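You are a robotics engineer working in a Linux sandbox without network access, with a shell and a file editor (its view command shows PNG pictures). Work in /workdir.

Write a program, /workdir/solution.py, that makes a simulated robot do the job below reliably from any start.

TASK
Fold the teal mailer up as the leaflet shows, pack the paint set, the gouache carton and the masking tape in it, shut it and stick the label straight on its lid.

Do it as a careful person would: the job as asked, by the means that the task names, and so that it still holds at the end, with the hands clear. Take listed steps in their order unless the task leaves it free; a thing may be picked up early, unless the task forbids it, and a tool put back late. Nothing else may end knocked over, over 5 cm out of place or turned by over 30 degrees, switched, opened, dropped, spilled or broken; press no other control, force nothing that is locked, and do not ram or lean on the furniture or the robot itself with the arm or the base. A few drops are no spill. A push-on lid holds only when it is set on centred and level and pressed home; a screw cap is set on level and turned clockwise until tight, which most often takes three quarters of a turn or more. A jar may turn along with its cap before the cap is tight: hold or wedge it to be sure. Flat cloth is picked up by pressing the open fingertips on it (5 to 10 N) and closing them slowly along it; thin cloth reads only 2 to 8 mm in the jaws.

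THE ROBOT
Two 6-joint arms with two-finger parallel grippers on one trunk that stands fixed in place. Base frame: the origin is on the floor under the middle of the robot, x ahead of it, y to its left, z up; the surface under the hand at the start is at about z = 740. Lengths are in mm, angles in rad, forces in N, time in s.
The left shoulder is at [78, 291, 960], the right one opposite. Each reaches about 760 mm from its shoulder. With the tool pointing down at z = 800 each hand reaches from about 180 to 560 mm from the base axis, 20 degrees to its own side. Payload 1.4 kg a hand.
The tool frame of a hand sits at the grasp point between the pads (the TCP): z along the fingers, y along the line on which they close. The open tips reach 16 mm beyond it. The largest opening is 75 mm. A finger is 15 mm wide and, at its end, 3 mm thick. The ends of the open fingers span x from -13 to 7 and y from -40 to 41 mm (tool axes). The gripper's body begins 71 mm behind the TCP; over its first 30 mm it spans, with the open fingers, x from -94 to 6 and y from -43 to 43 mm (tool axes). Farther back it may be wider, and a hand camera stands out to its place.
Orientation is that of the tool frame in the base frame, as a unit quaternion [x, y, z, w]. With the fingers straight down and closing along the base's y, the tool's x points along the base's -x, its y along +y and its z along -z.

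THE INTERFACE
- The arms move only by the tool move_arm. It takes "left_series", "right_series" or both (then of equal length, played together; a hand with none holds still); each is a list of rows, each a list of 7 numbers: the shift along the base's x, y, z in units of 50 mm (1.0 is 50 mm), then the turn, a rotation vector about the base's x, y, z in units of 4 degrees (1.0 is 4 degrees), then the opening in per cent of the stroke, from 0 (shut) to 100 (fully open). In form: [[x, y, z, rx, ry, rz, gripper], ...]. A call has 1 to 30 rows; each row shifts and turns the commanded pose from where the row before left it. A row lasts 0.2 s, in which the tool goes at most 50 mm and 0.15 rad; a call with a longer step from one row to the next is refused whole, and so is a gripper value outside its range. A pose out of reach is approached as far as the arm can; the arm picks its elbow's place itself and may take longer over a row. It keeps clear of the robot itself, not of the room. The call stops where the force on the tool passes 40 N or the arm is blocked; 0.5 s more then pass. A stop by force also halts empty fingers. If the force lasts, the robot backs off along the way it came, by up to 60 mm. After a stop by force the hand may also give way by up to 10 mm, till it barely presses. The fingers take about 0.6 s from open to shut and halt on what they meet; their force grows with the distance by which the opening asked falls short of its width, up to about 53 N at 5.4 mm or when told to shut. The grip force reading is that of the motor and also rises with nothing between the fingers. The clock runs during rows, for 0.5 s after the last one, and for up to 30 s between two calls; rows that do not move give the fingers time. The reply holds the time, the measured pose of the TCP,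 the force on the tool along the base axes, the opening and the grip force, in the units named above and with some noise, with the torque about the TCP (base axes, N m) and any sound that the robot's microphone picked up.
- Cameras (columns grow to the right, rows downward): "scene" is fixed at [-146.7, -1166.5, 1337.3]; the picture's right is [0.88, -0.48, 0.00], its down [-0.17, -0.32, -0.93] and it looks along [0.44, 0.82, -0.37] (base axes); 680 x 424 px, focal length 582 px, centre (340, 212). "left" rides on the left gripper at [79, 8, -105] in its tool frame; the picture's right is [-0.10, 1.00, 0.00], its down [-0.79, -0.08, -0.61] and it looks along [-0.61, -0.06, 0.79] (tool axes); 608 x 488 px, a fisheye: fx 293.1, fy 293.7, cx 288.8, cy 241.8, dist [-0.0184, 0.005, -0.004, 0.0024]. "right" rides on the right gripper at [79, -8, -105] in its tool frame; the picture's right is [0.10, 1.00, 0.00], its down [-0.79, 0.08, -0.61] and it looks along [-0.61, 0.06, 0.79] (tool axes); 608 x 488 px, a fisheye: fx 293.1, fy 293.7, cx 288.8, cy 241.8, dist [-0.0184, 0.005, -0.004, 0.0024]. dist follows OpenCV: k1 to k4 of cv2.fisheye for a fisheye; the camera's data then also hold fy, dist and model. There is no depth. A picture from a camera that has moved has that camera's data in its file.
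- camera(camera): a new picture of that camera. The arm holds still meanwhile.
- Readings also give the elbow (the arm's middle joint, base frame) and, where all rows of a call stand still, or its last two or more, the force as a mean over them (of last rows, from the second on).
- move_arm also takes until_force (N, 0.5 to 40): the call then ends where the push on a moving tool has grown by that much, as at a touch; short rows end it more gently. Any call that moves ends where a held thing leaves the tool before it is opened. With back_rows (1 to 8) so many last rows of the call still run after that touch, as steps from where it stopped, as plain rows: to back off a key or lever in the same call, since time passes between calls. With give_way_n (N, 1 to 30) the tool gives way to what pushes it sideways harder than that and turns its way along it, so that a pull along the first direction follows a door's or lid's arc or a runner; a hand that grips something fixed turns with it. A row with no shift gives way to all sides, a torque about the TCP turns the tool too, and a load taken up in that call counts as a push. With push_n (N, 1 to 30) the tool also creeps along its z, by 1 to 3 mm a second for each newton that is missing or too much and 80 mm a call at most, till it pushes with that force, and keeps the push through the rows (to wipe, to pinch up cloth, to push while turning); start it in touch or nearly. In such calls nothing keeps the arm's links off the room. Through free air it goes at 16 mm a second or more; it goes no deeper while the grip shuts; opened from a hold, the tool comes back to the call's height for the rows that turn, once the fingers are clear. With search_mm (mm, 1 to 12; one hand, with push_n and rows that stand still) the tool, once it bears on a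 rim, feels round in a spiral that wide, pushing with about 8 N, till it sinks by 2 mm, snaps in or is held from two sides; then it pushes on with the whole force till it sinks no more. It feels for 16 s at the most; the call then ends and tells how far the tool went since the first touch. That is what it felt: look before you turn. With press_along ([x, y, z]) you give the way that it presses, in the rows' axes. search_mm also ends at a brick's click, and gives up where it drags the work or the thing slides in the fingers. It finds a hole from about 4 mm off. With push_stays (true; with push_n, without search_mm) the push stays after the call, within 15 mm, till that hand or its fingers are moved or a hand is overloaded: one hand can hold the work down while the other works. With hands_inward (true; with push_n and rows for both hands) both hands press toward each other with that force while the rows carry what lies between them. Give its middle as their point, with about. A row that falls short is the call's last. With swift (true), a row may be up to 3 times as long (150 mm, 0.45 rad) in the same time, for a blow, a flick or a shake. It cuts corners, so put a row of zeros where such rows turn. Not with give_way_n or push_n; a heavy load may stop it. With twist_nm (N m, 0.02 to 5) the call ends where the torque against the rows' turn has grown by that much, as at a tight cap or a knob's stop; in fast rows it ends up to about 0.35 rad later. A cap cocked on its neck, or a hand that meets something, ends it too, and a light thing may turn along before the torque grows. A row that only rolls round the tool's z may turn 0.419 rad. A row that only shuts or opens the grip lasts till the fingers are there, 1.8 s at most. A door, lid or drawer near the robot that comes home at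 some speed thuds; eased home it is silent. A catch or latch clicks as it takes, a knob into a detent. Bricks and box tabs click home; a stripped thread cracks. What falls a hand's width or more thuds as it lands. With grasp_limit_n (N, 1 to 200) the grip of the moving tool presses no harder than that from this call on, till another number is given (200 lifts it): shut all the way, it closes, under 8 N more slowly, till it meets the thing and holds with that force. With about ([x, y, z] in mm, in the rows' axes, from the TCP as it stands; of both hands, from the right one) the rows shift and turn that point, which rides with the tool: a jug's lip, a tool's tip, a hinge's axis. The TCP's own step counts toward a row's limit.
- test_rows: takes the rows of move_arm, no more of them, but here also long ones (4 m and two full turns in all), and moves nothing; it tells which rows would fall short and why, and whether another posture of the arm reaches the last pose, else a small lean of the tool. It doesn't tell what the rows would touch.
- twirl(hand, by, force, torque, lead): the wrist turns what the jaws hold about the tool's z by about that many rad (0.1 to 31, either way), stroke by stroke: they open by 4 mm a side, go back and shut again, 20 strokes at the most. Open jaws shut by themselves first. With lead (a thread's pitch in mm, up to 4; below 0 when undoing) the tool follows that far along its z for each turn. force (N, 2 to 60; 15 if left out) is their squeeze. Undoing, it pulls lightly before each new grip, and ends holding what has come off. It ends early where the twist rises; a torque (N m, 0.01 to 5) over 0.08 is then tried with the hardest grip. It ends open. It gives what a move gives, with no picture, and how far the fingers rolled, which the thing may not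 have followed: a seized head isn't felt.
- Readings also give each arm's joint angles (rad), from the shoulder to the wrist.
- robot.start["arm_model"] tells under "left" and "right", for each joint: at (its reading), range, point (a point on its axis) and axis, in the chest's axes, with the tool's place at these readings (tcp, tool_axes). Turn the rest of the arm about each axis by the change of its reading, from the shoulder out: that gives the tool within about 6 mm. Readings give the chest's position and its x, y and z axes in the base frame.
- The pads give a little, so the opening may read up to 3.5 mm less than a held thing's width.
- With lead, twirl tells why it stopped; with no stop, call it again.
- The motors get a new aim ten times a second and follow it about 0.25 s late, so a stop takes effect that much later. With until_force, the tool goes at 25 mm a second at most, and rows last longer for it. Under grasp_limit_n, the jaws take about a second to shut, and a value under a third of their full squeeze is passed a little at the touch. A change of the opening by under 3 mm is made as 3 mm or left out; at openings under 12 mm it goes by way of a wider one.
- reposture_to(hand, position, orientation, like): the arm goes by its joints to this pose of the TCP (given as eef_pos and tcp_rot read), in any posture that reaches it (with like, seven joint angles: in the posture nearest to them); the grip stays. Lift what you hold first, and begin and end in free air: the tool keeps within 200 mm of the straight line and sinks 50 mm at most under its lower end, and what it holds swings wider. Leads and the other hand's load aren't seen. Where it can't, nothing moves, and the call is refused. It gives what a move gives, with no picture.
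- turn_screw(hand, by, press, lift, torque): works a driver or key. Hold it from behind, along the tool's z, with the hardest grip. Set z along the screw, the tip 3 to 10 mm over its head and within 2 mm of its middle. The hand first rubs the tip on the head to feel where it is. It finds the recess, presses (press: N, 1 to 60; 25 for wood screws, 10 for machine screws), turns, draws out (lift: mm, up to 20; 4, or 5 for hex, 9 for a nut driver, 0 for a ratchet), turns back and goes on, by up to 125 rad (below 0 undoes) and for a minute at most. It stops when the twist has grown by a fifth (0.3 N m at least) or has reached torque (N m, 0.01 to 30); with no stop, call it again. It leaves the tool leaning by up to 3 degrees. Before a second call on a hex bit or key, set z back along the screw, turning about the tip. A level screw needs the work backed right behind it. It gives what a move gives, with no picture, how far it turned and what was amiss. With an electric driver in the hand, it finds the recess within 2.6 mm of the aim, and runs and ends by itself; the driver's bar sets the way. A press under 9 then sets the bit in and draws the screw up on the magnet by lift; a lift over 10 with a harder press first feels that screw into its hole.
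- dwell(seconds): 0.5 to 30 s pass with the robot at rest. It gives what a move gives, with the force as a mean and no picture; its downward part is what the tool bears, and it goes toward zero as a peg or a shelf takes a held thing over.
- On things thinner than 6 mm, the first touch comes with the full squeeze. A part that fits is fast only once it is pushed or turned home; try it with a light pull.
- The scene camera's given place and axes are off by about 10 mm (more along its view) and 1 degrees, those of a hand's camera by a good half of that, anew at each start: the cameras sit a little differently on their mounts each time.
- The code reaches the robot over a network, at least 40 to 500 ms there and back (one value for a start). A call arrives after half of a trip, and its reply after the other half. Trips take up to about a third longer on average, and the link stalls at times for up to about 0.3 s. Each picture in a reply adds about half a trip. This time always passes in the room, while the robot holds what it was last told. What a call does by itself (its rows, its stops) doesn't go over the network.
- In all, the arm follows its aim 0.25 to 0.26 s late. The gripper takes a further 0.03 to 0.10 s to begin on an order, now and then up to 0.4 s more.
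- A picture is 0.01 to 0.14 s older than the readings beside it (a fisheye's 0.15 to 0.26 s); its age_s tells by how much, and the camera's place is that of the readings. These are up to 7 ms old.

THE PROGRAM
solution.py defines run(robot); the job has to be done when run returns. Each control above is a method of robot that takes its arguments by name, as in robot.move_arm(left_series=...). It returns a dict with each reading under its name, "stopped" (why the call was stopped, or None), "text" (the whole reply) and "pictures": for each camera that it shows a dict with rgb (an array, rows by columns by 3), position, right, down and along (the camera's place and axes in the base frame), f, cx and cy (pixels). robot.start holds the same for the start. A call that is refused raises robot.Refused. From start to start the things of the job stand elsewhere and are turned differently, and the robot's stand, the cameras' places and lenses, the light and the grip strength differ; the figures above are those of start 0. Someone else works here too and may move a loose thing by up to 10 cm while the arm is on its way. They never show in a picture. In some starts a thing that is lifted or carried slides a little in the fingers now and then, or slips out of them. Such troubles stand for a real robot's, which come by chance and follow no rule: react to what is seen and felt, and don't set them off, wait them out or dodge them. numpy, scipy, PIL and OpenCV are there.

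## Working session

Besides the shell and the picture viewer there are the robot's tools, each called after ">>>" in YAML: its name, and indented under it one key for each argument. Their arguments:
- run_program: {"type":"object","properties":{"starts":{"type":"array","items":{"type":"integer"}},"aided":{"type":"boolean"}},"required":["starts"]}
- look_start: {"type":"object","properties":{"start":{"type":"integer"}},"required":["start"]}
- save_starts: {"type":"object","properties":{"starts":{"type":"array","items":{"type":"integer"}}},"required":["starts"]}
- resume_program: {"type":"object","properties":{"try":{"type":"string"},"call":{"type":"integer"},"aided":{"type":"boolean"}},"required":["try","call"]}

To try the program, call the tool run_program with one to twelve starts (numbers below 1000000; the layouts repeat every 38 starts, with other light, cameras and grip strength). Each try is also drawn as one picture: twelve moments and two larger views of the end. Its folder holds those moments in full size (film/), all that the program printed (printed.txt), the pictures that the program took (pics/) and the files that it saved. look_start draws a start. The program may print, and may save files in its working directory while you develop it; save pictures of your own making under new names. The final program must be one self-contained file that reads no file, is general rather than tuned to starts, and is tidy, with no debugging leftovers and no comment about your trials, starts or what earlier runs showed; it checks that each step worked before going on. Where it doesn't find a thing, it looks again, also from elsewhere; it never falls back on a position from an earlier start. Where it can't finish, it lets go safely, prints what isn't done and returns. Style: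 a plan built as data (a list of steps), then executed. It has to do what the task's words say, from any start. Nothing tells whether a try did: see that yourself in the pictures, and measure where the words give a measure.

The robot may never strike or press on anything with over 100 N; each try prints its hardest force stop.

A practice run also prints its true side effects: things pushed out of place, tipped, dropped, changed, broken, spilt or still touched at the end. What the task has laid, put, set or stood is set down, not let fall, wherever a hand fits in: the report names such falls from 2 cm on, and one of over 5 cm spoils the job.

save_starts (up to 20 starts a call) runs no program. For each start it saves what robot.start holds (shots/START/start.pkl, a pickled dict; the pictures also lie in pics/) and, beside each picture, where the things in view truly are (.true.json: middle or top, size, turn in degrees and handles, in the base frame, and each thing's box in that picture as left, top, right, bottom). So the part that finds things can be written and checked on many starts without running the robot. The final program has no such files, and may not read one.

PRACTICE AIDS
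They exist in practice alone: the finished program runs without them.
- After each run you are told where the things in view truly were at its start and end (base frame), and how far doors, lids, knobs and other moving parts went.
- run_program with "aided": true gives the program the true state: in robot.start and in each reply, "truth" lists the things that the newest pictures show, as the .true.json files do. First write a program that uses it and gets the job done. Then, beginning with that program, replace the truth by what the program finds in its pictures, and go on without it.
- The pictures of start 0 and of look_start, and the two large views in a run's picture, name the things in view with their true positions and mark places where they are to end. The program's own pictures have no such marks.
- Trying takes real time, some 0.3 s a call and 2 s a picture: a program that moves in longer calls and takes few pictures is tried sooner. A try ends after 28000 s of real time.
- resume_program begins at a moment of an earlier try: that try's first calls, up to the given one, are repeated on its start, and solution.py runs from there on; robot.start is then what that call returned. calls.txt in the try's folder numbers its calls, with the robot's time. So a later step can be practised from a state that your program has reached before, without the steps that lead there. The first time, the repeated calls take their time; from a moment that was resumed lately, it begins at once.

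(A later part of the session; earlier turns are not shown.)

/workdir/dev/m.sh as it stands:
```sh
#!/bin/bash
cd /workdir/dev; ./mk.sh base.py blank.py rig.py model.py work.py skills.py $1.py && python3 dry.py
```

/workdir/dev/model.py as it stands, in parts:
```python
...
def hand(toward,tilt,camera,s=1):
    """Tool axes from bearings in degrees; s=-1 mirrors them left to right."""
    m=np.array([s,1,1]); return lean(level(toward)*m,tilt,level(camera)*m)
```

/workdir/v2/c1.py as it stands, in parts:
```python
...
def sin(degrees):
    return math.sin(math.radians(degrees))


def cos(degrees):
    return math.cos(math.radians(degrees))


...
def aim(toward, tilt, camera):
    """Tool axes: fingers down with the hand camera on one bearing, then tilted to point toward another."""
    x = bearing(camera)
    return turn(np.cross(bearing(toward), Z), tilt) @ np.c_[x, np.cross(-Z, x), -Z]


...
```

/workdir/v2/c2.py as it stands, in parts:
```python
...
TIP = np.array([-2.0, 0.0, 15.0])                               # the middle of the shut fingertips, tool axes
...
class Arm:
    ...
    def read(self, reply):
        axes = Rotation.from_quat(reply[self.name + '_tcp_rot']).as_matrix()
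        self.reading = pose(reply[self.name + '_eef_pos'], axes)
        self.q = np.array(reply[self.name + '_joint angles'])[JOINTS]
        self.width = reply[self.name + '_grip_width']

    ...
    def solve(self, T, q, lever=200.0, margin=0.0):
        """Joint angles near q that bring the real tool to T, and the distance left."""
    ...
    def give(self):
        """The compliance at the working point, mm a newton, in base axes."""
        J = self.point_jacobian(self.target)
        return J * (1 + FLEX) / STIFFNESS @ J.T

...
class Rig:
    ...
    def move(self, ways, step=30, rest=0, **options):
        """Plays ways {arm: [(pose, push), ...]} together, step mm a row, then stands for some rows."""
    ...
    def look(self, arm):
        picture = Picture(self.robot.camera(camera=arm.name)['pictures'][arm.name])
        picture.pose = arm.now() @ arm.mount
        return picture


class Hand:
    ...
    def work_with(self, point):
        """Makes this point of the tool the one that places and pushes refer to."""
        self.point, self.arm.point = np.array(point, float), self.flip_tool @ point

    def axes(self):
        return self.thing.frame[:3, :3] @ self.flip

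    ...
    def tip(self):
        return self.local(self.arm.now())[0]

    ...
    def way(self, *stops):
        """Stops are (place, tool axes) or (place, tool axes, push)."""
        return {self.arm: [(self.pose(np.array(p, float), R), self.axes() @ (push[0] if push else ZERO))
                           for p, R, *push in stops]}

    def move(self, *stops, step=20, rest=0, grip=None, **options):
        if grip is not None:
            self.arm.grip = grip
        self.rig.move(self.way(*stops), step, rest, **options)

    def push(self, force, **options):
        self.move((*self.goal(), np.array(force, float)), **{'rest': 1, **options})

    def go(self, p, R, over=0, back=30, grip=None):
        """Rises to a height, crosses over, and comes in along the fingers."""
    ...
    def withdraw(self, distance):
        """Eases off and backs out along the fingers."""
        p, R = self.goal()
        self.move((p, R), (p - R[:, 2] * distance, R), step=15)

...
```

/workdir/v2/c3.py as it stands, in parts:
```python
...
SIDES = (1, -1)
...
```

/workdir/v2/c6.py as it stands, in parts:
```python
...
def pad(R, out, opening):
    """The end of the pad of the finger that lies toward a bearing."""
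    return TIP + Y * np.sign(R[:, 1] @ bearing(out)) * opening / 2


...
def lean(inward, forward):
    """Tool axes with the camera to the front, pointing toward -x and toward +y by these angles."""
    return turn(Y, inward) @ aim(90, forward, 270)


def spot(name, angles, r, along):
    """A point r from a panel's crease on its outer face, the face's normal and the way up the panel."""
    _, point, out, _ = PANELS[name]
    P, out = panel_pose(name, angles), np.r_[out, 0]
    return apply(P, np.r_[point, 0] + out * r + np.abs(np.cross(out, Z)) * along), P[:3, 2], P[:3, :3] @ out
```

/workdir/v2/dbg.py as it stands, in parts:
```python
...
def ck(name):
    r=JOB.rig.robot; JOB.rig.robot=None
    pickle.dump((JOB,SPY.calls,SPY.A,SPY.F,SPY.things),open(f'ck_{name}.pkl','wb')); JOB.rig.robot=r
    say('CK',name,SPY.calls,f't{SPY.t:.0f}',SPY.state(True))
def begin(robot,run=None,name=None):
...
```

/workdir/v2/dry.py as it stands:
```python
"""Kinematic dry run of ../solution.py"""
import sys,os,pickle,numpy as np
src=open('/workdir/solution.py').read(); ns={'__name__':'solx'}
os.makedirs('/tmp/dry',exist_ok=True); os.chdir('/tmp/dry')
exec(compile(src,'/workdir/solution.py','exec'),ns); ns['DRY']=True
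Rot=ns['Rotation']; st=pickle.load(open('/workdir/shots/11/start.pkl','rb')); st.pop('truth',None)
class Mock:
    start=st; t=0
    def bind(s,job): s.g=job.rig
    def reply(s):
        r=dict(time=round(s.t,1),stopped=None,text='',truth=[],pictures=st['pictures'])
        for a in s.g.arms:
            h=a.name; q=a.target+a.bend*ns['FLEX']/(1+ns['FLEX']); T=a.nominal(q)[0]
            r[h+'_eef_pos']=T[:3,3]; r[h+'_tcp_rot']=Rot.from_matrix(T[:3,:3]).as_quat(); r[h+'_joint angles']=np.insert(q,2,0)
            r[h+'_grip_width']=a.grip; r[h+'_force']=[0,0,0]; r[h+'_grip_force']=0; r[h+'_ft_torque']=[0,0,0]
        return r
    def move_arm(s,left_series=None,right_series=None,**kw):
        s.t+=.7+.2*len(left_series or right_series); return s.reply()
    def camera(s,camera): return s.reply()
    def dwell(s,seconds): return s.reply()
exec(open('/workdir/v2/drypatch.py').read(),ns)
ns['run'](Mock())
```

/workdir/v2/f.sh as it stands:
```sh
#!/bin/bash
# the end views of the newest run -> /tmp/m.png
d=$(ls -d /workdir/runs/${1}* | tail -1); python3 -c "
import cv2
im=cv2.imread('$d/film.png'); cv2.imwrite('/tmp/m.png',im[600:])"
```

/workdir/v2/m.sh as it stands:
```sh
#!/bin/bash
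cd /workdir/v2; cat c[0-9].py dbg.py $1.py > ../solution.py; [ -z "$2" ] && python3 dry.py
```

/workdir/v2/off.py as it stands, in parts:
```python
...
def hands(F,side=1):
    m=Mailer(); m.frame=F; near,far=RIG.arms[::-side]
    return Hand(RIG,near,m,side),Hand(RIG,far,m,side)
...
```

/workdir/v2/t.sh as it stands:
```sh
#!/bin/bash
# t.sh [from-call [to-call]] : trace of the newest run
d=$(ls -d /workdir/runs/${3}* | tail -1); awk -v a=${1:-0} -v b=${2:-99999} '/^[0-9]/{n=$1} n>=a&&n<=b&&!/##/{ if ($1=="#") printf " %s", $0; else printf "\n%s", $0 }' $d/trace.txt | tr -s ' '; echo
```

```bash
cd /workdir/v2; cat > x12.py <<'E'
def chain(a,b,c,r,y=-10,name='inner'):
    return spot((name,1),{('outer',1):a,('top',1):b,('inner',1):c},r,y)
def steer(hand,stops,force,most,step=8):
    """stops (p,R,grip)"""
    force=np.array(force,float)
    for p,R,grip in stops:
        hand.arm.grip=grip
        hand.move((p,R,force),step=step)
        lag=p-hand.tip(); A=hand.axes()
        force=force+np.clip(.7*np.linalg.solve(A.T@hand.arm.give()@A,lag),-2,2)*[1,0,1]
        force*=min(1,most/(norm(force)+1e-9))
    return force
PIN=np.array([-35,-56.5,32.]); PR=aim(0,28,180)
def pass1(j,side):
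    near,far=j.hands(side); far.work_with(TIP)
    far.go(PIN,PR,110,back=45,grip=55); far.move((PIN,PR),grip=0,rest=4); ck('pinched')
    far.move((PIN+Z*22,PR),step=8,rest=2)
    R=lambda t:lean(np.interp(t,[60,120],[28,42]),25)
    near.work_with(pad(R(0),0,20)); near.go(np.array([222,-20,12.]),R(0),60,back=20,grip=20)
    near.move(([222,-20,2],R(0),-2*Z),([200,-20,2],R(0),-2*X-Z),step=4,rest=1); j.rig.look(near.arm)
    far.move((PIN+Z*3,PR),(PIN,PR,-Z),(PIN,PR,-12*Z),step=8,rest=1)
    S=[(10,4,3,45),(25,10,8,44),(45,15,12,42),(60,22,18,40),(68,32,28,40),(70,45,40,40),(68,55,50,40)]
    steer(near,[(chain(*s)[0],R(sum(s[:3])),20) for s in S],[-1,0,1],6); ck('p1')
    near.move(*[(chain(*s)[0],R(sum(s[:3]))) for s in [(68,55,50,40),(55,40,35,42),(40,28,24,44),(25,15,12,50)]],([225,0,60],R(60)),step=12,rest=1); ck('let')
def experiment(robot):
    j=begin(robot,'068','ears2'); j.mailer.angles={'front':86,'back':61,'lid':-18,**{(n,s):75 for n in('front ear','back ear') for s in SIDES}}
    pass1(j,1)
E
./m.sh x12; grep '!\|GAP\|JOI\|BODY\|HIT' /tmp/dry/trace.txt
```

```text
CK pinched 185 t8 @=(392,28,741,-89,0)
CK p1 198 t30 @=(392,28,741,-89,0)
CK let 199 t34 @=(392,28,741,-89,0)
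END 199 t34 @=(392,28,741,-89,0) []
185 L -35,-57,32 e0,0,0 w0 !fr | 
191 L -35,-56,32 e-0,0,0 f0,0,-12 w0 !fr | 
```

>>> resume_program:
  try: "069_start11"
  call: 182
  aided: true

```text
start 11: the program ran to its end; ended at 439 s after 17 calls; force stops 0; side effects: pc mailer front is still touched; pc mailer right inner is still touched; picture: runs/070_start11/film.png
truly, at the start (base frame, mm): teal mailer middle [424.0, 25.0, 741.0], turned -67.0 degrees; paint set middle [518.0, 330.0, 750.0], turned 20.0 degrees; teal mailer inside top [428.0, 27.0, 743.0], turned -67.0 degrees; gouache carton middle [405.0, 340.0, 751.0], turned 161.0 degrees; masking tape middle [441.0, 507.0, 749.0], turned 161.0 degrees; label middle [473.0, -305.0, 815.0], turned -85.0 degrees; teal mailer left inner wall middle [353.0, 193.0, 741.0], turned to 0.0 degrees (shut 90.0, open 0.0); sienna watercolour pan middle [393.0, -558.0, 752.0], turned -91.0 degrees; teal mailer left wall top middle [365.0, 165.0, 741.0], turned to 0.0 degrees (shut 90.0, open 0.0); teal mailer left outer wall middle [377.0, 136.0, 741.0], turned to -0.0 degrees (shut 90.0, open 0.0); lime watercolour pan middle [457.0, -557.0, 752.0], turned -84.0 degrees; rose watercolour pan middle [393.0, -603.0, 752.0], turned -90.0 degrees; teal mailer left front ear middle [303.0, 98.0, 741.0], turned to -0.0 degrees (shut 90.0, open 0.0); label feeder middle [523.0, -301.0, 777.0], turned -85.0 degrees; teal mailer left back ear middle [455.0, 163.0, 741.0], turned to 0.0 degrees (shut 90.0, open 0.0); grey watercolour pan middle [457.0, -605.0, 752.0], turned -93.0 degrees
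truly, at the end (base frame, mm): teal mailer middle [398.0, 46.0, 742.0], turned -85.0 degrees; paint set middle [518.0, 330.0, 750.0], turned 20.0 degrees; teal mailer inside top [402.0, 47.0, 743.0], turned -85.0 degrees; gouache carton middle [405.0, 340.0, 751.0], turned 161.0 degrees; masking tape middle [441.0, 507.0, 749.0], turned 161.0 degrees; label middle [473.0, -305.0, 815.0], turned -85.0 degrees; teal mailer right inner wall middle [408.0, -68.0, 828.0], turned to 0.9 degrees (shut 90.0, open 0.0); teal mailer front wall middle [341.0, 41.0, 769.0], turned to 89.9 degrees (shut 90.0, open 0.0); teal mailer left front ear middle [357.0, 137.0, 768.0], turned to 79.7 degrees (shut 90.0, open 0.0); teal mailer right wall top middle [408.0, -63.0, 798.0], turned to 5.8 degrees (shut 90.0, open 0.0); teal mailer right front ear middle [374.0, -47.0, 768.0], turned to 88.3 degrees (shut 90.0, open 0.0); teal mailer right outer wall middle [407.0, -54.0, 769.0], turned to 73.2 degrees (shut 90.0, open 0.0); teal mailer left outer wall middle [387.0, 167.0, 742.0], turned to 0.3 degrees (shut 90.0, open 0.0); teal mailer right back ear middle [453.0, -43.0, 776.0], turned to 80.7 degrees (shut 90.0, open 0.0); teal mailer left back ear middle [436.0, 147.0, 776.0], turned to 73.4 degrees (shut 90.0, open 0.0); teal mailer left wall top middle [384.0, 198.0, 742.0], turned to 0.1 degrees (shut 90.0, open 0.0)
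truly, parts that move: teal mailer left inner wall turns from 90 (shut) to 0 (open) degrees: 0 at the start, 0 to 0 on the way, 0 at the end; teal mailer left wall top turns from 90 (shut) to 0 (open) degrees: 0 at the start, 0 to 0.1 on the way, 0.1 at the end; teal mailer left outer wall turns from 90 (shut) to 0 (open) degrees: -0 at the start, -0 to 0.4 on the way, 0.3 at the end; teal mailer left front ear turns from 90 (shut) to 0 (open) degrees: -0 at the start, -0 to 79.8 on the way, 79.7 at the end; teal mailer left back ear turns from 90 (shut) to 0 (open) degrees: 0 at the start, 0 to 73.6 on the way, 73.4 at the end; teal mailer right front ear turns from 90 (shut) to 0 (open) degrees: 81.9 at the start, 81.8 to 117.7 on the way, 88.3 at the end; teal mailer left lid wing turns from 90 (shut) to 0 (open) degrees: 0.2 at the start, 0.2 to 0.2 on the way, 0.2 at the end; teal mailer right outer wall turns from 90 (shut) to 0 (open) degrees: 0.2 at the start, -3.2 to 91.5 on the way, 73.2 at the end
CK pinched 185 t415 FEl=80 BEl=74 FEr=82 fr=90 ba=62 li=-18 BEr=71 fl=-1 @=(393,27,742,-89,0)
CK p1 198 t436 FEl=80 BEl=73 FEr=118 fr=90 ba=63 Or=92 li=-18 BEr=94 Tr=15 Ir=-10 fl=-1 @=(397,47,741,-85,0)
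TROUBLE a move was cut short: stopped in row 6 (right hand): the held thing left the tool; the commanded pose is now the measured one
END 199 t439 FEl=80 BEl=73 FEr=88 fr=90 ba=63 Or=73 li=-18 BEr=81 Tr=6 Ir=1 fl=-1 @=(398,46,742,-85,0) [199]
```

```bash
cd /workdir/v2; ./t.sh; ./f.sh
```

```text
183 L -54,-56,72 e2,1,0 w55 | 
184 L -35,-57,30 e-0,-1,-2 w55 | 
185 L -33,-54,32 e2,2,0 w2 !fr | fr=90 ba=62 @=(393,27,742,-89,0)
186 L -34,-54,54 e1,2,0 w2 | fr=78 @=(391,27,753,-89,11)
187 R 232,-30,27 e1,-1,-1 w20 | @=(391,27,753,-89,12)
188 R 223,-18,14 e1,2,2 w20 | fr=79 @=(392,27,753,-89,11)
189 R 204,-17,7 e4,3,5 f-2,-0,-1 w20 | fr=86 ba=63 Or=-3 Tr=-1 @=(391,33,758,-89,5)
191 L -37,-55,34 e-2,1,2 f0,0,-12 w2 !fr | fr=90 Or=2 Tr=2 Ir=1 @=(390,34,741,-88,0)
192 R 201,-12,24 e4,-2,-1 f-1,-0,1 w20 | Or=8 Tr=4 Ir=4 @=(390,34,742,-88,0)
193 R 186,-12,56 e4,-2,-2 f-2,-0,-0 w20 | Or=18 Tr=12 Ir=11 @=(390,34,741,-88,0)
194 R 146,-12,88 e-4,-2,2 f-3,-0,-1 w20 | FEr=86 Or=46 Tr=14 Ir=8 @=(390,34,742,-88,0)
195 R 115,-12,95 e-2,-2,-1 f-3,-0,-1 w20 | FEr=88 Or=67 BEr=77 Tr=13 Ir=7
196 R 88,-13,96 e-1,-3,4 f-2,-0,-1 w21 | FEr=90 Or=90 BEr=91 Tr=4 Ir=-3 @=(390,34,741,-88,0)
197 R 78,-7,98 e4,3,20 f-4,-0,-3 w23 | BEl=73 FEr=117 Or=91 BEr=94 Tr=14 Ir=-8 @=(392,38,741,-87,0)
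198 R 69,4,99 e-1,14,34 f-5,-0,-4 w23 !Ir | FEr=118 Or=92 Tr=15 Ir=-10 @=(397,47,741,-85,0)
199 R 102,-7,89 e0,0,0 w20 !Ir | FEr=88 Or=73 BEr=81 Tr=6 Ir=1 @=(398,46,742,-85,0) STOP a move was cut short: stopped in row 6 (right hand): the held thing left the tool; the commanded pose is now the measured one
```

```bash
cd /workdir/v2; cat > x13.py <<'E'
def chain(a,b,c,r,y=-10,name='inner'):
    return spot((name,1),{('outer',1):a,('top',1):b,('inner',1):c},r,y)
PIN=np.array([-35,-56.5,32.]); PR=aim(0,28,180)
def fork(x,z,w,tilt,y=-5,f=(0,0,0),fw=25):
    """inner pad end at x,z"""
    R=lean(tilt,fw); return np.array([x,y,z])+w/2*np.array([cos(tilt),0,-sin(tilt)]),R,np.array(f,float)
def roll(j,side):
    near,far=j.hands(side); far.work_with(TIP); near.work_with(TIP)
    far.move((PIN+Z*32,PR),step=8,rest=2)
    R=lean(35,25)
    near.go(np.array([222,-20,12.]),R,60,back=20,grip=0)
    near.move(([222,-20,4],R),([200,-20,4],R),([196,-20,22],R),step=5,rest=1)
    far.move((PIN+Z*3,PR),(PIN,PR,-Z),(PIN,PR,-18*Z),step=8,rest=1); ck('under')
    for x,z,w,t,y,f in ((178,50,0,38,-15,(-1,0,1)),(148,80,0,40,-10,(-1.5,0,.5)),(110,92,0,40,-5,(-2,0,0)),(88,83,20,38,-5,(-1.5,0,-1)),(76,70,55,33,-5,(-1,0,-1.5))):
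        near.move(fork(x,z,w,t,y,f),step=8,grip=w,rest=1)
    j.rig.look(near.arm); ck('over')
    for x,z,w,t,f in ((63,68,54,32,(-2,0,-2)),(50,65,53,30,(-3,0,-2)),(51,48,46,18,(-3,0,-3)),(55,32,40,6,(-3,0,-3)),(65,26,30,2,(-3,0,-3)),(75,24,20,0,(-2,0,-2)),(85,24,10,0,(-1,0,-1))):
        near.move(fork(x,z,w,t,-5,f),step=6,grip=w,rest=1)
    near.move(fork(85,24,10,0,-5),grip=0,rest=3); ck('shut')
    near.move(fork(85,24,10,0,-5),grip=30,rest=3); near.withdraw(60); ck('open')
def experiment(robot):
    j=begin(robot,'070','pinched')
    roll(j,1)
E
./m.sh x13; grep '!\|GAP\|JOI\|BODY\|HIT' /tmp/dry/trace.txt
```

```text
CK under 190 t12 @=(393,27,742,-89,0)
CK over 196 t22 @=(393,27,742,-89,0)
CK shut 204 t34 @=(393,27,742,-89,0)
CK open 206 t37 @=(393,27,742,-89,0)
END 206 t37 @=(393,27,742,-89,0) [204]
190 L -35,-56,32 e0,0,0 f0,0,-18 w0 !fr | 
200 R 75,-5,30 e0,0,0 f-3,-0,-3 w40 !FEr | 
201 R 80,-5,25 e0,0,0 f-3,-0,-3 w30 !FEr | 
202 R 85,-5,24 e0,0,0 f-2,-0,-2 w20 !FEr | 
203 R 90,-5,24 e0,0,0 f-1,-0,-1 w10 !FEr | 
204 R 90,-5,24 e0,0,0 w0 !FEr |  rHIT FEr:3@0
205 R 90,-5,24 e0,0,0 w30 !FEr | 
```

>>> resume_program:
  try: "070_start11"
  call: 185
  aided: true

```text
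start 11: the program ran to its end; ended at 452 s after 21 calls; force stops 0; side effects: pc mailer front is still touched; pc mailer right inner is still touched; picture: runs/071_start11/film.png
truly, at the start (base frame, mm): teal mailer middle [424.0, 25.0, 741.0], turned -67.0 degrees; paint set middle [518.0, 330.0, 750.0], turned 20.0 degrees; teal mailer inside top [428.0, 27.0, 743.0], turned -67.0 degrees; gouache carton middle [405.0, 340.0, 751.0], turned 161.0 degrees; masking tape middle [441.0, 507.0, 749.0], turned 161.0 degrees; label middle [473.0, -305.0, 815.0], turned -85.0 degrees; teal mailer left inner wall middle [353.0, 193.0, 741.0], turned to 0.0 degrees (shut 90.0, open 0.0); sienna watercolour pan middle [393.0, -558.0, 752.0], turned -91.0 degrees; teal mailer left wall top middle [365.0, 165.0, 741.0], turned to 0.0 degrees (shut 90.0, open 0.0); teal mailer left outer wall middle [377.0, 136.0, 741.0], turned to -0.0 degrees (shut 90.0, open 0.0); lime watercolour pan middle [457.0, -557.0, 752.0], turned -84.0 degrees; rose watercolour pan middle [393.0, -603.0, 752.0], turned -90.0 degrees; teal mailer left front ear middle [303.0, 98.0, 741.0], turned to -0.0 degrees (shut 90.0, open 0.0); label feeder middle [523.0, -301.0, 777.0], turned -85.0 degrees; teal mailer left back ear middle [455.0, 163.0, 741.0], turned to 0.0 degrees (shut 90.0, open 0.0); grey watercolour pan middle [457.0, -605.0, 752.0], turned -93.0 degrees
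truly, at the end (base frame, mm): teal mailer middle [388.0, 19.0, 743.0], turned -91.0 degrees; paint set middle [518.0, 330.0, 750.0], turned 20.0 degrees; teal mailer inside top [392.0, 19.0, 745.0], turned -91.0 degrees; gouache carton middle [405.0, 340.0, 751.0], turned 161.0 degrees; masking tape middle [441.0, 507.0, 749.0], turned 161.0 degrees; label middle [473.0, -305.0, 815.0], turned -85.0 degrees; teal mailer right inner wall middle [386.0, -69.0, 808.0], turned to 71.0 degrees (shut 90.0, open 0.0); teal mailer front wall middle [332.0, 21.0, 771.0], turned to 89.7 degrees (shut 90.0, open 0.0); teal mailer right wall top middle [385.0, -96.0, 799.0], turned to 30.8 degrees (shut 90.0, open 0.0); teal mailer left front ear middle [358.0, 114.0, 768.0], turned to 79.7 degrees (shut 90.0, open 0.0); teal mailer right front ear middle [354.0, -71.0, 771.0], turned to 87.7 degrees (shut 90.0, open 0.0); teal mailer right outer wall middle [386.0, -86.0, 770.0], turned to 65.5 degrees (shut 90.0, open 0.0); teal mailer right back ear middle [432.0, -78.0, 779.0], turned to 76.5 degrees (shut 90.0, open 0.0); teal mailer left outer wall middle [391.0, 140.0, 742.0], turned to 1.1 degrees (shut 90.0, open 0.0); teal mailer left back ear middle [438.0, 115.0, 776.0], turned to 73.5 degrees (shut 90.0, open 0.0); teal mailer left wall top middle [392.0, 170.0, 742.0], turned to 0.1 degrees (shut 90.0, open 0.0)
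truly, parts that move: teal mailer left inner wall turns from 90 (shut) to 0 (open) degrees: 0 at the start, 0 to 0 on the way, 0 at the end; teal mailer left wall top turns from 90 (shut) to 0 (open) degrees: 0 at the start, 0 to 0.1 on the way, 0.1 at the end; teal mailer left outer wall turns from 90 (shut) to 0 (open) degrees: -0 at the start, -0 to 1.2 on the way, 1.1 at the end; teal mailer left front ear turns from 90 (shut) to 0 (open) degrees: -0 at the start, -0 to 79.8 on the way, 79.7 at the end; teal mailer left back ear turns from 90 (shut) to 0 (open) degrees: 0 at the start, 0 to 73.6 on the way, 73.5 at the end; teal mailer right front ear turns from 90 (shut) to 0 (open) degrees: 81.9 at the start, 81.8 to 94.5 on the way, 87.7 at the end; teal mailer left lid wing turns from 90 (shut) to 0 (open) degrees: 0.2 at the start, 0.2 to 0.2 on the way, 0.2 at the end; teal mailer right outer wall turns from 90 (shut) to 0 (open) degrees: 0.2 at the start, -0 to 90.6 on the way, 65.5 at the end
CK under 190 t427 FEl=80 BEl=74 FEr=82 fr=90 ba=62 Or=10 li=-18 BEr=71 Tr=6 Ir=5 fl=-1 @=(391,30,742,-89,0)
CK over 196 t436 FEl=80 BEl=74 FEr=90 fr=90 ba=62 Or=90 li=-18 BEr=97 Tr=44 Ir=12 fl=-1 @=(391,30,741,-89,0)
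CK shut 204 t448 FEl=80 BEl=74 FEr=90 fr=90 ba=63 Or=90 li=-18 BEr=90 Tr=16 Ir=110 fl=-1 @=(391,30,741,-88,0)
TROUBLE a move was cut short: stopped in row 5 (right hand): the held thing left the tool; the commanded pose is now the measured one
END 206 t452 Ol=1 FEl=80 BEl=74 FEr=88 fr=90 ba=63 Or=66 li=-18 BEr=77 Tr=31 Ir=71 fl=-1 @=(388,18,744,-91,1) [206]
```

```bash
cd /workdir/v2; ./t.sh; ./f.sh
```

```text
186 L -33,-54,64 e2,2,-0 w2 | fr=73 @=(390,27,758,-89,17)
187 R 234,-28,27 e2,1,0 w0 | 
188 R 223,-20,12 e1,0,0 w0 | 
189 R 203,-15,21 e7,5,-1 w0 | fr=74 Or=6 Tr=3 Ir=2 @=(390,28,758,-89,17)
190 L -34,-56,33 e1,1,1 f0,0,-18 w2 !fr | fr=90 Or=10 Tr=6 Ir=5 @=(391,30,742,-89,0)
191 R 183,-14,52 e5,1,2 f-1,-0,1 w0 | Or=12 Tr=26 Ir=15
192 R 148,-10,82 e-0,-0,2 f-1,-0,0 w0 | FEr=86 Or=43 Tr=25 Ir=8
193 R 107,-5,96 e-3,-0,4 f-2,-0,0 w0 | FEr=88 Or=71 BEr=79 Tr=23 Ir=7
194 R 95,-6,78 e-1,-1,1 f-1,-0,-1 w20 | FEr=89 Or=89 BEr=89 Tr=21 Ir=5
195 R 90,-3,65 e-9,2,10 f-1,-0,-1 w55 | FEr=90 Or=90 BEr=97 Tr=44 Ir=12 @=(391,30,741,-89,0)
197 R 86,-5,58 e-0,0,4 f-2,-0,-2 w55 | FEr=91 Or=91 BEr=100 Tr=56 Ir=18
198 R 71,-2,59 e-2,3,8 f-3,-0,-2 w52 | Or=90 Tr=54 Ir=27
199 R 69,-1,51 e-3,4,10 f-3,-0,-3 w46 | FEr=94 Or=91 BEr=96 Tr=40 Ir=65 @=(391,30,741,-88,0)
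200 R 71,-1,47 e-4,4,17 f-3,-0,-3 w39 !Tr | FEr=90 Or=90 BEr=92 Tr=25 Ir=97
201 R 72,-0,47 e-8,5,21 f-3,-0,-3 w36 !Tr,Ir | ba=63 Tr=19 Ir=106
202 R 73,-0,47 e-12,5,23 f-2,-0,-2 w35 !Ir | BEr=90 Tr=18 Ir=108
203 R 73,-0,47 e-17,5,23 f-1,-0,-1 w34 !Ir | Tr=16 Ir=110
204 R 75,0,46 e-15,5,22 w34 !Tr | 
205 R 75,0,46 e-15,5,22 w34 !Tr | Tr=18 Ir=108
206 R 87,-23,81 e0,0,0 w29 | Ol=1 FEr=88 Or=66 BEr=77 Tr=31 Ir=71 @=(388,18,744,-91,1) STOP a move was cut short: stopped in row 5 (right hand): the held thing left the tool; the commanded pose is now the measured one
```

```bash
cd /workdir/v2; cat > x14.py <<'E'
exec(open('/workdir/v2/x13.py').read().split('def experiment')[0])
def experiment(robot):
    j=begin(robot,'070','pinched'); near,far=j.hands(1); near.work_with(TIP); R=lean(0,25)
    far.move((PIN,PR,-Z),(PIN,PR,-15*Z),step=8,rest=1)
    p=np.array([94,27,24.]); near.go(p,R,100,back=50,grip=40)
    near.move((p,R),grip=0,rest=6,grasp_limit_n=8); j.rig.look(near.arm)
    near.move(([90,22,8],R,-3*Z),step=4,rest=2); near.push(-7*Z)
    near.move(([90,22,8],R),grip=30,rest=4,grasp_limit_n=200); near.withdraw(70); ck('pulled')
    far.move((PIN,PR),step=8); roll(j,1)
E
./m.sh x14; grep 'GAP\|JOI\|BODY\|HIT' /tmp/dry/trace.txt
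```

```text
CK pulled 194 t16 @=(393,27,742,-89,0)
CK under 200 t30 @=(393,27,742,-89,0)
CK over 206 t40 @=(393,27,742,-89,0)
CK shut 214 t52 @=(393,27,742,-89,0)
CK open 216 t55 @=(393,27,742,-89,0)
END 216 t55 @=(393,27,742,-89,0) [191, 192, 193, 194, 214]
191 R 90,22,8 e0,0,0 f0,0,-3 w0 !BEr |  rHIT BEr:0@2
192 R 90,22,8 e0,-0,0 f0,0,-7 w0 !BEr |  rHIT BEr:0@0
193 R 90,22,8 e0,0,0 w30 !BEr |  rHIT BEr:1@0
194 R 90,-8,71 e0,0,0 w30 |  rHIT BEr:1@0
214 R 90,-5,24 e0,0,0 w0 !FEr |  rHIT FEr:3@0
```

>>> resume_program:
  try: "071_start11"
  call: 185
  aided: true

```text
start 11: the program ran to its end; ended at 439 s after 12 calls; force stops 0; side effects: pc mailer front is still touched; picture: runs/072_start11/film.png
truly, at the start (base frame, mm): teal mailer middle [424.0, 25.0, 741.0], turned -67.0 degrees; paint set middle [518.0, 330.0, 750.0], turned 20.0 degrees; teal mailer inside top [428.0, 27.0, 743.0], turned -67.0 degrees; gouache carton middle [405.0, 340.0, 751.0], turned 161.0 degrees; masking tape middle [441.0, 507.0, 749.0], turned 161.0 degrees; label middle [473.0, -305.0, 815.0], turned -85.0 degrees; teal mailer left inner wall middle [353.0, 193.0, 741.0], turned to 0.0 degrees (shut 90.0, open 0.0); sienna watercolour pan middle [393.0, -558.0, 752.0], turned -91.0 degrees; teal mailer left wall top middle [365.0, 165.0, 741.0], turned to 0.0 degrees (shut 90.0, open 0.0); teal mailer left outer wall middle [377.0, 136.0, 741.0], turned to -0.0 degrees (shut 90.0, open 0.0); lime watercolour pan middle [457.0, -557.0, 752.0], turned -84.0 degrees; rose watercolour pan middle [393.0, -603.0, 752.0], turned -90.0 degrees; teal mailer left front ear middle [303.0, 98.0, 741.0], turned to -0.0 degrees (shut 90.0, open 0.0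); label feeder middle [523.0, -301.0, 777.0], turned -85.0 degrees; teal mailer left back ear middle [455.0, 163.0, 741.0], turned to 0.0 degrees (shut 90.0, open 0.0); grey watercolour pan middle [457.0, -605.0, 752.0], turned -93.0 degrees
truly, at the end (base frame, mm): teal mailer middle [401.0, 23.0, 774.0], turned -90.0 degrees; paint set middle [518.0, 330.0, 750.0], turned 20.0 degrees; teal mailer inside top [405.0, 22.0, 775.0], turned -90.0 degrees; gouache carton middle [405.0, 340.0, 751.0], turned 161.0 degrees; masking tape middle [441.0, 507.0, 749.0], turned 161.0 degrees; label middle [473.0, -305.0, 815.0], turned -85.0 degrees; teal mailer front wall middle [344.0, 15.0, 801.0], turned to 88.4 degrees (shut 90.0, open 0.0); teal mailer left front ear middle [368.0, 106.0, 826.0], turned to 79.7 degrees (shut 90.0, open 0.0); teal mailer right inner wall middle [403.0, -156.0, 742.0], turned to 2.7 degrees (shut 90.0, open 0.0); teal mailer left outer wall middle [400.0, 139.0, 807.0], turned to 0.1 degrees (shut 90.0, open 0.0); teal mailer right wall top middle [403.0, -125.0, 742.0], turned to 3.5 degrees (shut 90.0, open 0.0); teal mailer left back ear middle [445.0, 107.0, 832.0], turned to 73.5 degrees (shut 90.0, open 0.0); teal mailer left wall top middle [400.0, 169.0, 816.0], turned to 0.1 degrees (shut 90.0, open 0.0); teal mailer back wall middle [468.0, 16.0, 798.0], turned to 68.9 degrees (shut 90.0, open 0.0); teal mailer right outer wall middle [402.0, -95.0, 745.0], turned to 9.6 degrees (shut 90.0, open 0.0); teal mailer right front ear middle [370.0, -76.0, 774.0], turned to 79.9 degrees (shut 90.0, open 0.0)
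truly, parts that move: teal mailer left inner wall turns from 90 (shut) to 0 (open) degrees: 0 at the start, 0 to 0 on the way, 0 at the end; teal mailer left wall top turns from 90 (shut) to 0 (open) degrees: 0 at the start, 0 to 0.1 on the way, 0.1 at the end; teal mailer left outer wall turns from 90 (shut) to 0 (open) degrees: -0 at the start, -0 to 0.4 on the way, 0.1 at the end; teal mailer left front ear turns from 90 (shut) to 0 (open) degrees: -0 at the start, -0 to 79.8 on the way, 79.7 at the end; teal mailer left back ear turns from 90 (shut) to 0 (open) degrees: 0 at the start, 0 to 73.6 on the way, 73.5 at the end; teal mailer right front ear turns from 90 (shut) to 0 (open) degrees: 81.9 at the start, 78.8 to 82.1 on the way, 79.9 at the end; teal mailer left lid wing turns from 90 (shut) to 0 (open) degrees: 0.2 at the start, 0.2 to 0.2 on the way, 0.2 at the end; teal mailer right outer wall turns from 90 (shut) to 0 (open) degrees: 0.2 at the start, -0 to 9.6 on the way, 9.6 at the end
CK pulled 194 t433 FEl=80 BEl=74 FEr=79 fr=90 ba=77 li=-18 BEr=71 fl=-1 @=(392,28,742,-89,0)
TROUBLE a move was cut short: stopped in row 9 (right hand): the held thing left the tool; the commanded pose is now the measured one
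END 197 t439 FEl=80 BEl=74 FEr=80 fr=88 ba=69 Or=10 li=-18 BEr=71 Tr=4 Ir=3 fl=-1 @=(401,23,774,-90,16) [197]
```

```bash
cd /workdir/v2; ./t.sh; ./f.sh
```

```text
186 L -33,-53,33 e2,3,1 f0,0,-15 w2 !fr | @=(392,28,742,-89,0)
187 R 96,5,68 e1,-1,-1 w40 | 
188 R 95,27,25 e1,0,1 w40 | 
189 R 91,28,24 e-3,1,-0 w3 !BEr | BEr=89 @=(392,28,741,-89,0)
191 R 89,21,14 e-1,-1,6 f0,0,-3 w3 !BEr | ba=78
192 R 88,22,15 e-2,-0,7 f0,0,-7 w3 !BEr | 
193 R 89,23,13 e-1,1,5 w30 !BEr | FEr=79 ba=77 BEr=76 @=(392,28,742,-89,0)
194 R 91,-8,72 e1,-0,1 w30 | BEr=71
195 L -32,-52,33 e3,5,1 w2 !fr | fr=89 @=(395,26,743,-89,1)
196 L -34,-55,63 e1,2,-1 w2 | fr=74 @=(390,27,758,-89,16)
197 R 230,-29,43 e0,0,0 w0 | FEr=80 fr=88 ba=69 Or=10 Tr=4 Ir=3 @=(401,23,774,-90,16) STOP a move was cut short: stopped in row 9 (right hand): the held thing left the tool; the commanded pose is now the measured one
```

```bash
cd /workdir/v2; cat > x14.py <<'E'
exec(open('/workdir/v2/x13.py').read().split('def experiment')[0])
def experiment(robot):
    j=begin(robot,'072','pulled'); near,far=j.hands(1); near.work_with(TIP); R=lean(0,25)
    near.move(([200,-20,80],R))
    far.move((PIN,PR),step=8); roll(j,1)
E
./m.sh x14; grep 'GAP\|JOI\|BODY\|HIT' /tmp/dry/trace.txt
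```

```text
CK under 201 t16 @=(392,28,742,-89,0)
CK over 207 t26 @=(392,28,742,-89,0)
CK shut 215 t38 @=(392,28,742,-89,0)
CK open 217 t41 @=(392,28,742,-89,0)
END 217 t41 @=(392,28,742,-89,0) [215]
215 R 90,-5,24 e0,0,0 w0 !FEr |  rHIT FEr:3@0
```

>>> resume_program:
  try: "072_start11"
  call: 194
  aided: true

```text
start 11: the program ran to its end; ended at 473 s after 23 calls; force stops 0; side effects: pc mailer front is still touched; picture: runs/073_start11/film.png
truly, at the start (base frame, mm): teal mailer middle [424.0, 25.0, 741.0], turned -67.0 degrees; paint set middle [518.0, 330.0, 750.0], turned 20.0 degrees; teal mailer inside top [428.0, 27.0, 743.0], turned -67.0 degrees; gouache carton middle [405.0, 340.0, 751.0], turned 161.0 degrees; masking tape middle [441.0, 507.0, 749.0], turned 161.0 degrees; label middle [473.0, -305.0, 815.0], turned -85.0 degrees; teal mailer left inner wall middle [353.0, 193.0, 741.0], turned to 0.0 degrees (shut 90.0, open 0.0); sienna watercolour pan middle [393.0, -558.0, 752.0], turned -91.0 degrees; teal mailer left wall top middle [365.0, 165.0, 741.0], turned to 0.0 degrees (shut 90.0, open 0.0); teal mailer left outer wall middle [377.0, 136.0, 741.0], turned to -0.0 degrees (shut 90.0, open 0.0); lime watercolour pan middle [457.0, -557.0, 752.0], turned -84.0 degrees; rose watercolour pan middle [393.0, -603.0, 752.0], turned -90.0 degrees; teal mailer left front ear middle [303.0, 98.0, 741.0], turned to -0.0 degrees (shut 90.0, open 0.0); label feeder middle [523.0, -301.0, 777.0], turned -85.0 degrees; teal mailer left back ear middle [455.0, 163.0, 741.0], turned to 0.0 degrees (shut 90.0, open 0.0); grey watercolour pan middle [457.0, -605.0, 752.0], turned -93.0 degrees
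truly, at the end (base frame, mm): teal mailer middle [391.0, 30.0, 742.0], turned -89.0 degrees; paint set middle [518.0, 330.0, 750.0], turned 20.0 degrees; teal mailer inside top [395.0, 30.0, 743.0], turned -89.0 degrees; gouache carton middle [405.0, 340.0, 751.0], turned 161.0 degrees; masking tape middle [441.0, 507.0, 749.0], turned 161.0 degrees; label middle [473.0, -305.0, 815.0], turned -85.0 degrees; teal mailer front wall middle [335.0, 28.0, 769.0], turned to 90.1 degrees (shut 90.0, open 0.0); teal mailer left front ear middle [357.0, 123.0, 768.0], turned to 79.7 degrees (shut 90.0, open 0.0); teal mailer right front ear middle [362.0, -65.0, 768.0], turned to 82.0 degrees (shut 90.0, open 0.0); teal mailer right outer wall middle [394.0, -91.0, 744.0], turned to 4.2 degrees (shut 90.0, open 0.0); teal mailer right back ear middle [436.0, -67.0, 774.0], turned to 71.3 degrees (shut 90.0, open 0.0); teal mailer left outer wall middle [388.0, 150.0, 742.0], turned to 0.3 degrees (shut 90.0, open 0.0); teal mailer right wall top middle [395.0, -121.0, 748.0], turned to 31.9 degrees (shut 90.0, open 0.0); teal mailer right inner wall middle [396.0, -146.0, 765.0], turned to -1.0 degrees (shut 90.0, open 0.0); teal mailer left back ear middle [431.0, 127.0, 774.0], turned to 73.5 degrees (shut 90.0, open 0.0); teal mailer left wall top middle [388.0, 181.0, 742.0], turned to 0.1 degrees (shut 90.0, open 0.0)
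truly, parts that move: teal mailer left inner wall turns from 90 (shut) to 0 (open) degrees: 0 at the start, 0 to 0 on the way, 0 at the end; teal mailer left wall top turns from 90 (shut) to 0 (open) degrees: 0 at the start, 0 to 0.1 on the way, 0.1 at the end; teal mailer left outer wall turns from 90 (shut) to 0 (open) degrees: -0 at the start, -0 to 0.4 on the way, 0.3 at the end; teal mailer left front ear turns from 90 (shut) to 0 (open) degrees: -0 at the start, -0 to 79.8 on the way, 79.7 at the end; teal mailer left back ear turns from 90 (shut) to 0 (open) degrees: 0 at the start, 0 to 73.6 on the way, 73.5 at the end; teal mailer right front ear turns from 90 (shut) to 0 (open) degrees: 81.9 at the start, 78.8 to 104.5 on the way, 82 at the end; teal mailer left lid wing turns from 90 (shut) to 0 (open) degrees: 0.2 at the start, 0.2 to 0.2 on the way, 0.2 at the end; teal mailer right outer wall turns from 90 (shut) to 0 (open) degrees: 0.2 at the start, -0 to 20 on the way, 4.2 at the end
CK under 201 t448 FEl=80 BEl=74 FEr=79 fr=90 ba=72 Or=10 li=-18 BEr=71 Tr=6 Ir=5 fl=-1 @=(391,29,742,-89,0)
CK over 207 t458 FEl=80 BEl=74 FEr=80 fr=90 ba=72 Or=4 li=-18 BEr=71 Tr=32 Ir=-1 fl=-1 @=(391,30,742,-89,0)
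CK shut 215 t470 FEl=80 BEl=74 FEr=89 fr=90 ba=72 Or=4 li=-18 BEr=71 Tr=32 Ir=-1 fl=-1 @=(391,30,742,-89,0)
CK open 217 t473 FEl=80 BEl=74 FEr=82 fr=90 ba=72 Or=4 li=-18 BEr=71 Tr=32 Ir=-1 fl=-1 @=(391,30,742,-89,0)
END 217 t473 FEl=80 BEl=74 FEr=82 fr=90 ba=72 Or=4 li=-18 BEr=71 Tr=32 Ir=-1 fl=-1 @=(391,30,742,-89,0) []
```

```bash
cd /workdir/v2; ./t.sh; ./f.sh
```

```text
195 R 202,-19,82 e2,1,2 w30 | ba=76
196 L -33,-55,32 e2,2,-0 w2 !fr | @=(393,28,742,-89,0)
197 L -34,-55,64 e1,2,-0 w2 | fr=74 @=(390,27,758,-89,17)
198 R 235,-26,29 e3,2,2 w0 | ba=74
199 R 224,-18,13 e2,2,1 w0 | 
200 R 202,-16,21 e6,4,-1 w0 | Or=6 Tr=3 Ir=2 @=(388,29,758,-89,16)
201 L -33,-56,33 e2,1,1 f0,0,-18 w2 !fr | fr=90 ba=72 Or=10 Tr=6 Ir=5 @=(391,29,742,-89,0)
202 R 181,-14,52 e3,1,2 f-1,-0,1 w0 | Or=13 Tr=26 Ir=15 @=(391,30,742,-89,0)
203 R 151,-12,79 e3,-2,-1 f-1,-0,0 w0 | FEr=80 Or=20 Tr=55 Ir=13 @=(391,30,741,-89,0)
204 R 103,-6,98 e-7,-1,6 f-2,-0,0 w0 | Or=4 Tr=32 Ir=-1 @=(391,30,742,-89,0)
205 R 93,-7,77 e-2,-2,0 f-1,-0,-1 w20 | 
206 R 100,-11,51 e1,-6,-4 f-1,-0,-1 w55 | 
208 R 83,-13,51 e-3,-8,-3 f-2,-0,-2 w55 | 
209 R 65,-12,51 e-8,-7,-1 f-3,-0,-2 w52 | FEr=94
210 R 64,-11,39 e-9,-6,-2 f-3,-0,-3 w46 | FEr=97
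211 R 61,-10,28 e-14,-5,-2 f-3,-0,-3 w40 !FEr | FEr=102
212 R 65,-9,23 e-15,-4,-3 f-3,-0,-3 w30 !FEr | FEr=104
213 R 75,-8,22 e-10,-3,-2 f-2,-0,-2 w20 !FEr | FEr=96
214 R 88,-8,23 e-2,-3,-1 f-1,-0,-1 w10 !FEr | FEr=87
215 R 89,-8,23 e-1,-3,-1 w2 !FEr | FEr=89
216 R 90,-7,23 e-0,-2,-1 w30 | FEr=82
217 R 93,-30,78 e3,0,-0 w30 | 
```

```bash
cd /workdir/v2; cat > x13.py <<'E'
def chain(a,b,c,r,y=-10,name='inner'):
    return spot((name,1),{('outer',1):a,('top',1):b,('inner',1):c},r,y)
PIN=np.array([-35,-56.5,32.]); PR=aim(0,28,180)
def fork(x,z,w,tilt,y=-5,f=(0,0,0),fw=25):
    """inner pad end at x,z"""
    R=lean(tilt,fw); return np.array([x,y,z])+w/2*np.array([cos(tilt),0,-sin(tilt)]),R,np.array(f,float)
def scoop(a,b,c,tilt,y,force,d=20):
    e,n,up=chain(a,b,c,53,y); s=min(max(a+b+c,99-tilt),400)
    back=np.array([cos(s),0,sin(s)]); return e-d*back-3*np.cross(back,Y),lean(tilt,25),n*force
def under(j,side):
    near,far=j.hands(side); far.work_with(TIP); near.work_with(TIP)
    far.move((PIN+Z*32,PR),step=8,rest=2)
    R=lean(38,25)
    near.go(np.array([222,-30,14.]),R,60,back=20,grip=0)
    near.move(([222,-30,7],R),([196,-30,7],R,-1.5*X),step=5,rest=2)
    j.rig.move({**far.way((PIN+Z*3,PR),(PIN,PR,-Z),(PIN,PR,-18*Z)),**near.way(scoop(9,5,3,40,-25,.7))},step=8,rest=1); ck('under')
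    for s in ((22,11,6,44,-20,1.2),(38,18,9,46,-15,1.5),(55,22,9,46,-10,1.5),(72,23,9,44,-10,2),(88,25,10,42,-10,2)):
        near.move(scoop(*s),step=8)
    ck('up')
def roll(j,side):
    near,far=j.hands(side)
    for x,z,w,t,y,f in ((70,78,50,35,-5,(-2,0,-1)),(58,68,53,32,-5,(-2,0,-2))):
        near.move(fork(x,z,w,t,y,f),step=8,grip=w,rest=1)
    ck('over')
    for x,z,w,t,f in ((52,58,48,24,(-3,0,-4)),(53,45,43,14,(-3,0,-7)),(57,35,38,6,(-3,0,-10)),(65,28,30,2,(-3,0,-10)),(75,26,20,0,(-2,0,-6)),(85,26,10,0,(-1,0,-2))):
        near.move(fork(x,z,w,t,-5,f),step=6,grip=w,rest=1)
    near.move(fork(85,26,10,0,-5),grip=0,rest=3); ck('shut')
    near.move(fork(85,26,10,0,-5),grip=30,rest=3); near.withdraw(60); ck('open')
E
cat > x14.py <<'E'
exec(open('/workdir/v2/x13.py').read().split('def experiment')[0])
def experiment(robot):
    j=begin(robot,'072','pulled'); near,far=j.hands(1); near.work_with(TIP); R=lean(0,25)
    near.move(([200,-20,80],R))
    far.move((PIN,PR),step=8); under(j,1); roll(j,1)
E
./m.sh x14; grep 'GAP\|JOI\|BODY\|HIT' /tmp/dry/trace.txt; head -16 /tmp/dry/trace.txt
```

```text
CK under 201 t16 @=(392,28,742,-89,0)
CK up 206 t24 @=(392,28,742,-89,0)
CK over 208 t27 @=(392,28,742,-89,0)
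CK shut 215 t37 @=(392,28,742,-89,0)
CK open 217 t40 @=(392,28,742,-89,0)
END 217 t40 @=(392,28,742,-89,0) []
195 R 200,-20,80 e0,0,0 w30 | 
196 L -35,-57,32 e0,0,0 w0 !fr | 
197 L -35,-57,64 e0,0,0 w0 | 
198 R 233,-38,28 e0,0,0 w0 | 
199 R 222,-30,14 e0,0,0 w0 | 
200 R 196,-30,7 e0,0,0 f-1,-0,0 w0 | 
201 L -35,-56,32 e0,0,0 f0,0,-18 w0 !fr R 198,-25,7 e0,0,0 f-0,-0,1 w0 | 
   ## CK under 201 t16 @=(392,28,742,-89,0)
202 R 183,-20,40 e0,0,0 f-1,-0,1 w0 | 
203 R 158,-15,69 e0,0,0 f-1,-0,1 w0 | 
204 R 133,-10,86 e-0,-0,0 f-1,-0,0 w0 | 
205 R 106,-10,94 e0,0,-0 f-2,-0,-0 w0 | 
206 R 78,-10,93 e0,-0,-0 f-2,-0,-1 w0 | 
   ## CK up 206 t24 @=(392,28,742,-89,0)
207 R 90,-5,64 e0,0,0 f-2,-0,-1 w50 | 
208 R 80,-5,54 e0,0,0 f-2,-0,-2 w53 | 
```

>>> resume_program:
  try: "073_start11"
  call: 194
  aided: true

```text
start 11: the program ran to its end; ended at 473 s after 23 calls; force stops 0; side effects: pc mailer front is still touched; pc mailer right inner is still touched; picture: runs/074_start11/film.png
truly, at the start (base frame, mm): teal mailer middle [424.0, 25.0, 741.0], turned -67.0 degrees; paint set middle [518.0, 330.0, 750.0], turned 20.0 degrees; teal mailer inside top [428.0, 27.0, 743.0], turned -67.0 degrees; gouache carton middle [405.0, 340.0, 751.0], turned 161.0 degrees; masking tape middle [441.0, 507.0, 749.0], turned 161.0 degrees; label middle [473.0, -305.0, 815.0], turned -85.0 degrees; teal mailer left inner wall middle [353.0, 193.0, 741.0], turned to 0.0 degrees (shut 90.0, open 0.0); sienna watercolour pan middle [393.0, -558.0, 752.0], turned -91.0 degrees; teal mailer left wall top middle [365.0, 165.0, 741.0], turned to 0.0 degrees (shut 90.0, open 0.0); teal mailer left outer wall middle [377.0, 136.0, 741.0], turned to -0.0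 degrees (shut 90.0, open 0.0); lime watercolour pan middle [457.0, -557.0, 752.0], turned -84.0 degrees; rose watercolour pan middle [393.0, -603.0, 752.0], turned -90.0 degrees; teal mailer left front ear middle [303.0, 98.0, 741.0], turned to -0.0 degrees (shut 90.0, open 0.0); label feeder middle [523.0, -301.0, 777.0], turned -85.0 degrees; teal mailer left back ear middle [455.0, 163.0, 741.0], turned to 0.0 degrees (shut 90.0, open 0.0); grey watercolour pan middle [457.0, -605.0, 752.0], turned -93.0 degrees
truly, at the end (base frame, mm): teal mailer middle [394.0, 29.0, 742.0], turned -88.0 degrees; paint set middle [518.0, 330.0, 750.0], turned 20.0 degrees; teal mailer inside top [398.0, 29.0, 744.0], turned -88.0 degrees; gouache carton middle [405.0, 340.0, 751.0], turned 161.0 degrees; masking tape middle [441.0, 507.0, 749.0], turned 161.0 degrees; label middle [473.0, -305.0, 815.0], turned -85.0 degrees; teal mailer right inner wall middle [396.0, -54.0, 801.0], turned to 74.6 degrees (shut 90.0, open 0.0); teal mailer right wall top middle [397.0, -82.0, 798.0], turned to 34.1 degrees (shut 90.0, open 0.0); teal mailer front wall middle [337.0, 28.0, 769.0], turned to 89.8 degrees (shut 90.0, open 0.0); teal mailer right front ear middle [365.0, -62.0, 769.0], turned to 88.1 degrees (shut 90.0, open 0.0); teal mailer left front ear middle [359.0, 123.0, 768.0], turned to 79.7 degrees (shut 90.0, open 0.0); teal mailer right outer wall middle [397.0, -73.0, 769.0], turned to 70.3 degrees (shut 90.0, open 0.0); teal mailer right back ear middle [437.0, -63.0, 775.0], turned to 82.2 degrees (shut 90.0, open 0.0); teal mailer left outer wall middle [390.0, 150.0, 742.0], turned to 0.4 degrees (shut 90.0, open 0.0); teal mailer left back ear middle [432.0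, 127.0, 774.0], turned to 73.5 degrees (shut 90.0, open 0.0); teal mailer left wall top middle [389.0, 181.0, 742.0], turned to 0.1 degrees (shut 90.0, open 0.0)
truly, parts that move: teal mailer left inner wall turns from 90 (shut) to 0 (open) degrees: 0 at the start, 0 to 0 on the way, 0 at the end; teal mailer left wall top turns from 90 (shut) to 0 (open) degrees: 0 at the start, 0 to 0.1 on the way, 0.1 at the end; teal mailer left outer wall turns from 90 (shut) to 0 (open) degrees: -0 at the start, -0 to 0.4 on the way, 0.4 at the end; teal mailer left front ear turns from 90 (shut) to 0 (open) degrees: -0 at the start, -0 to 79.7 on the way, 79.7 at the end; teal mailer left back ear turns from 90 (shut) to 0 (open) degrees: 0 at the start, 0 to 73.5 on the way, 73.5 at the end; teal mailer front wall turns from 90 (shut) to 0 (open) degrees: 90 at the start, 73.8 to 90 on the way, 89.8 at the end; teal mailer right front ear turns from 90 (shut) to 0 (open) degrees: 78.8 at the start, 78.8 to 90.2 on the way, 88.1 at the end; teal mailer right back ear turns from 90 (shut) to 0 (open) degrees: 71.4 at the start, 71.3 to 101.2 on the way, 82.2 at the end
CK under 201 t448 FEl=80 BEl=74 FEr=79 fr=90 ba=72 Or=8 li=-18 BEr=71 Tr=4 Ir=4 fl=-1 @=(393,31,742,-88,0)
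CK up 206 t456 FEl=80 BEl=74 FEr=90 fr=90 ba=72 Or=90 li=-18 BEr=92 Tr=19 Ir=6 fl=-1 @=(393,31,741,-88,0)
CK over 208 t459 FEl=80 BEl=74 FEr=90 fr=90 ba=70 Or=90 li=-18 BEr=101 Tr=61 Ir=14 fl=-1 @=(393,31,741,-88,0)
CK shut 215 t470 FEl=80 BEl=74 FEr=90 fr=90 ba=72 Or=90 li=-18 BEr=89 Tr=29 Ir=112 fl=-1 @=(393,31,741,-88,0)
TROUBLE a move was cut short: stopped in row 5 (right hand): the held thing left the tool; the commanded pose is now the measured one
END 217 t473 FEl=80 BEl=74 FEr=88 fr=90 ba=73 Or=70 li=-18 BEr=82 Tr=34 Ir=75 fl=-1 @=(394,29,742,-88,0) [217]
```

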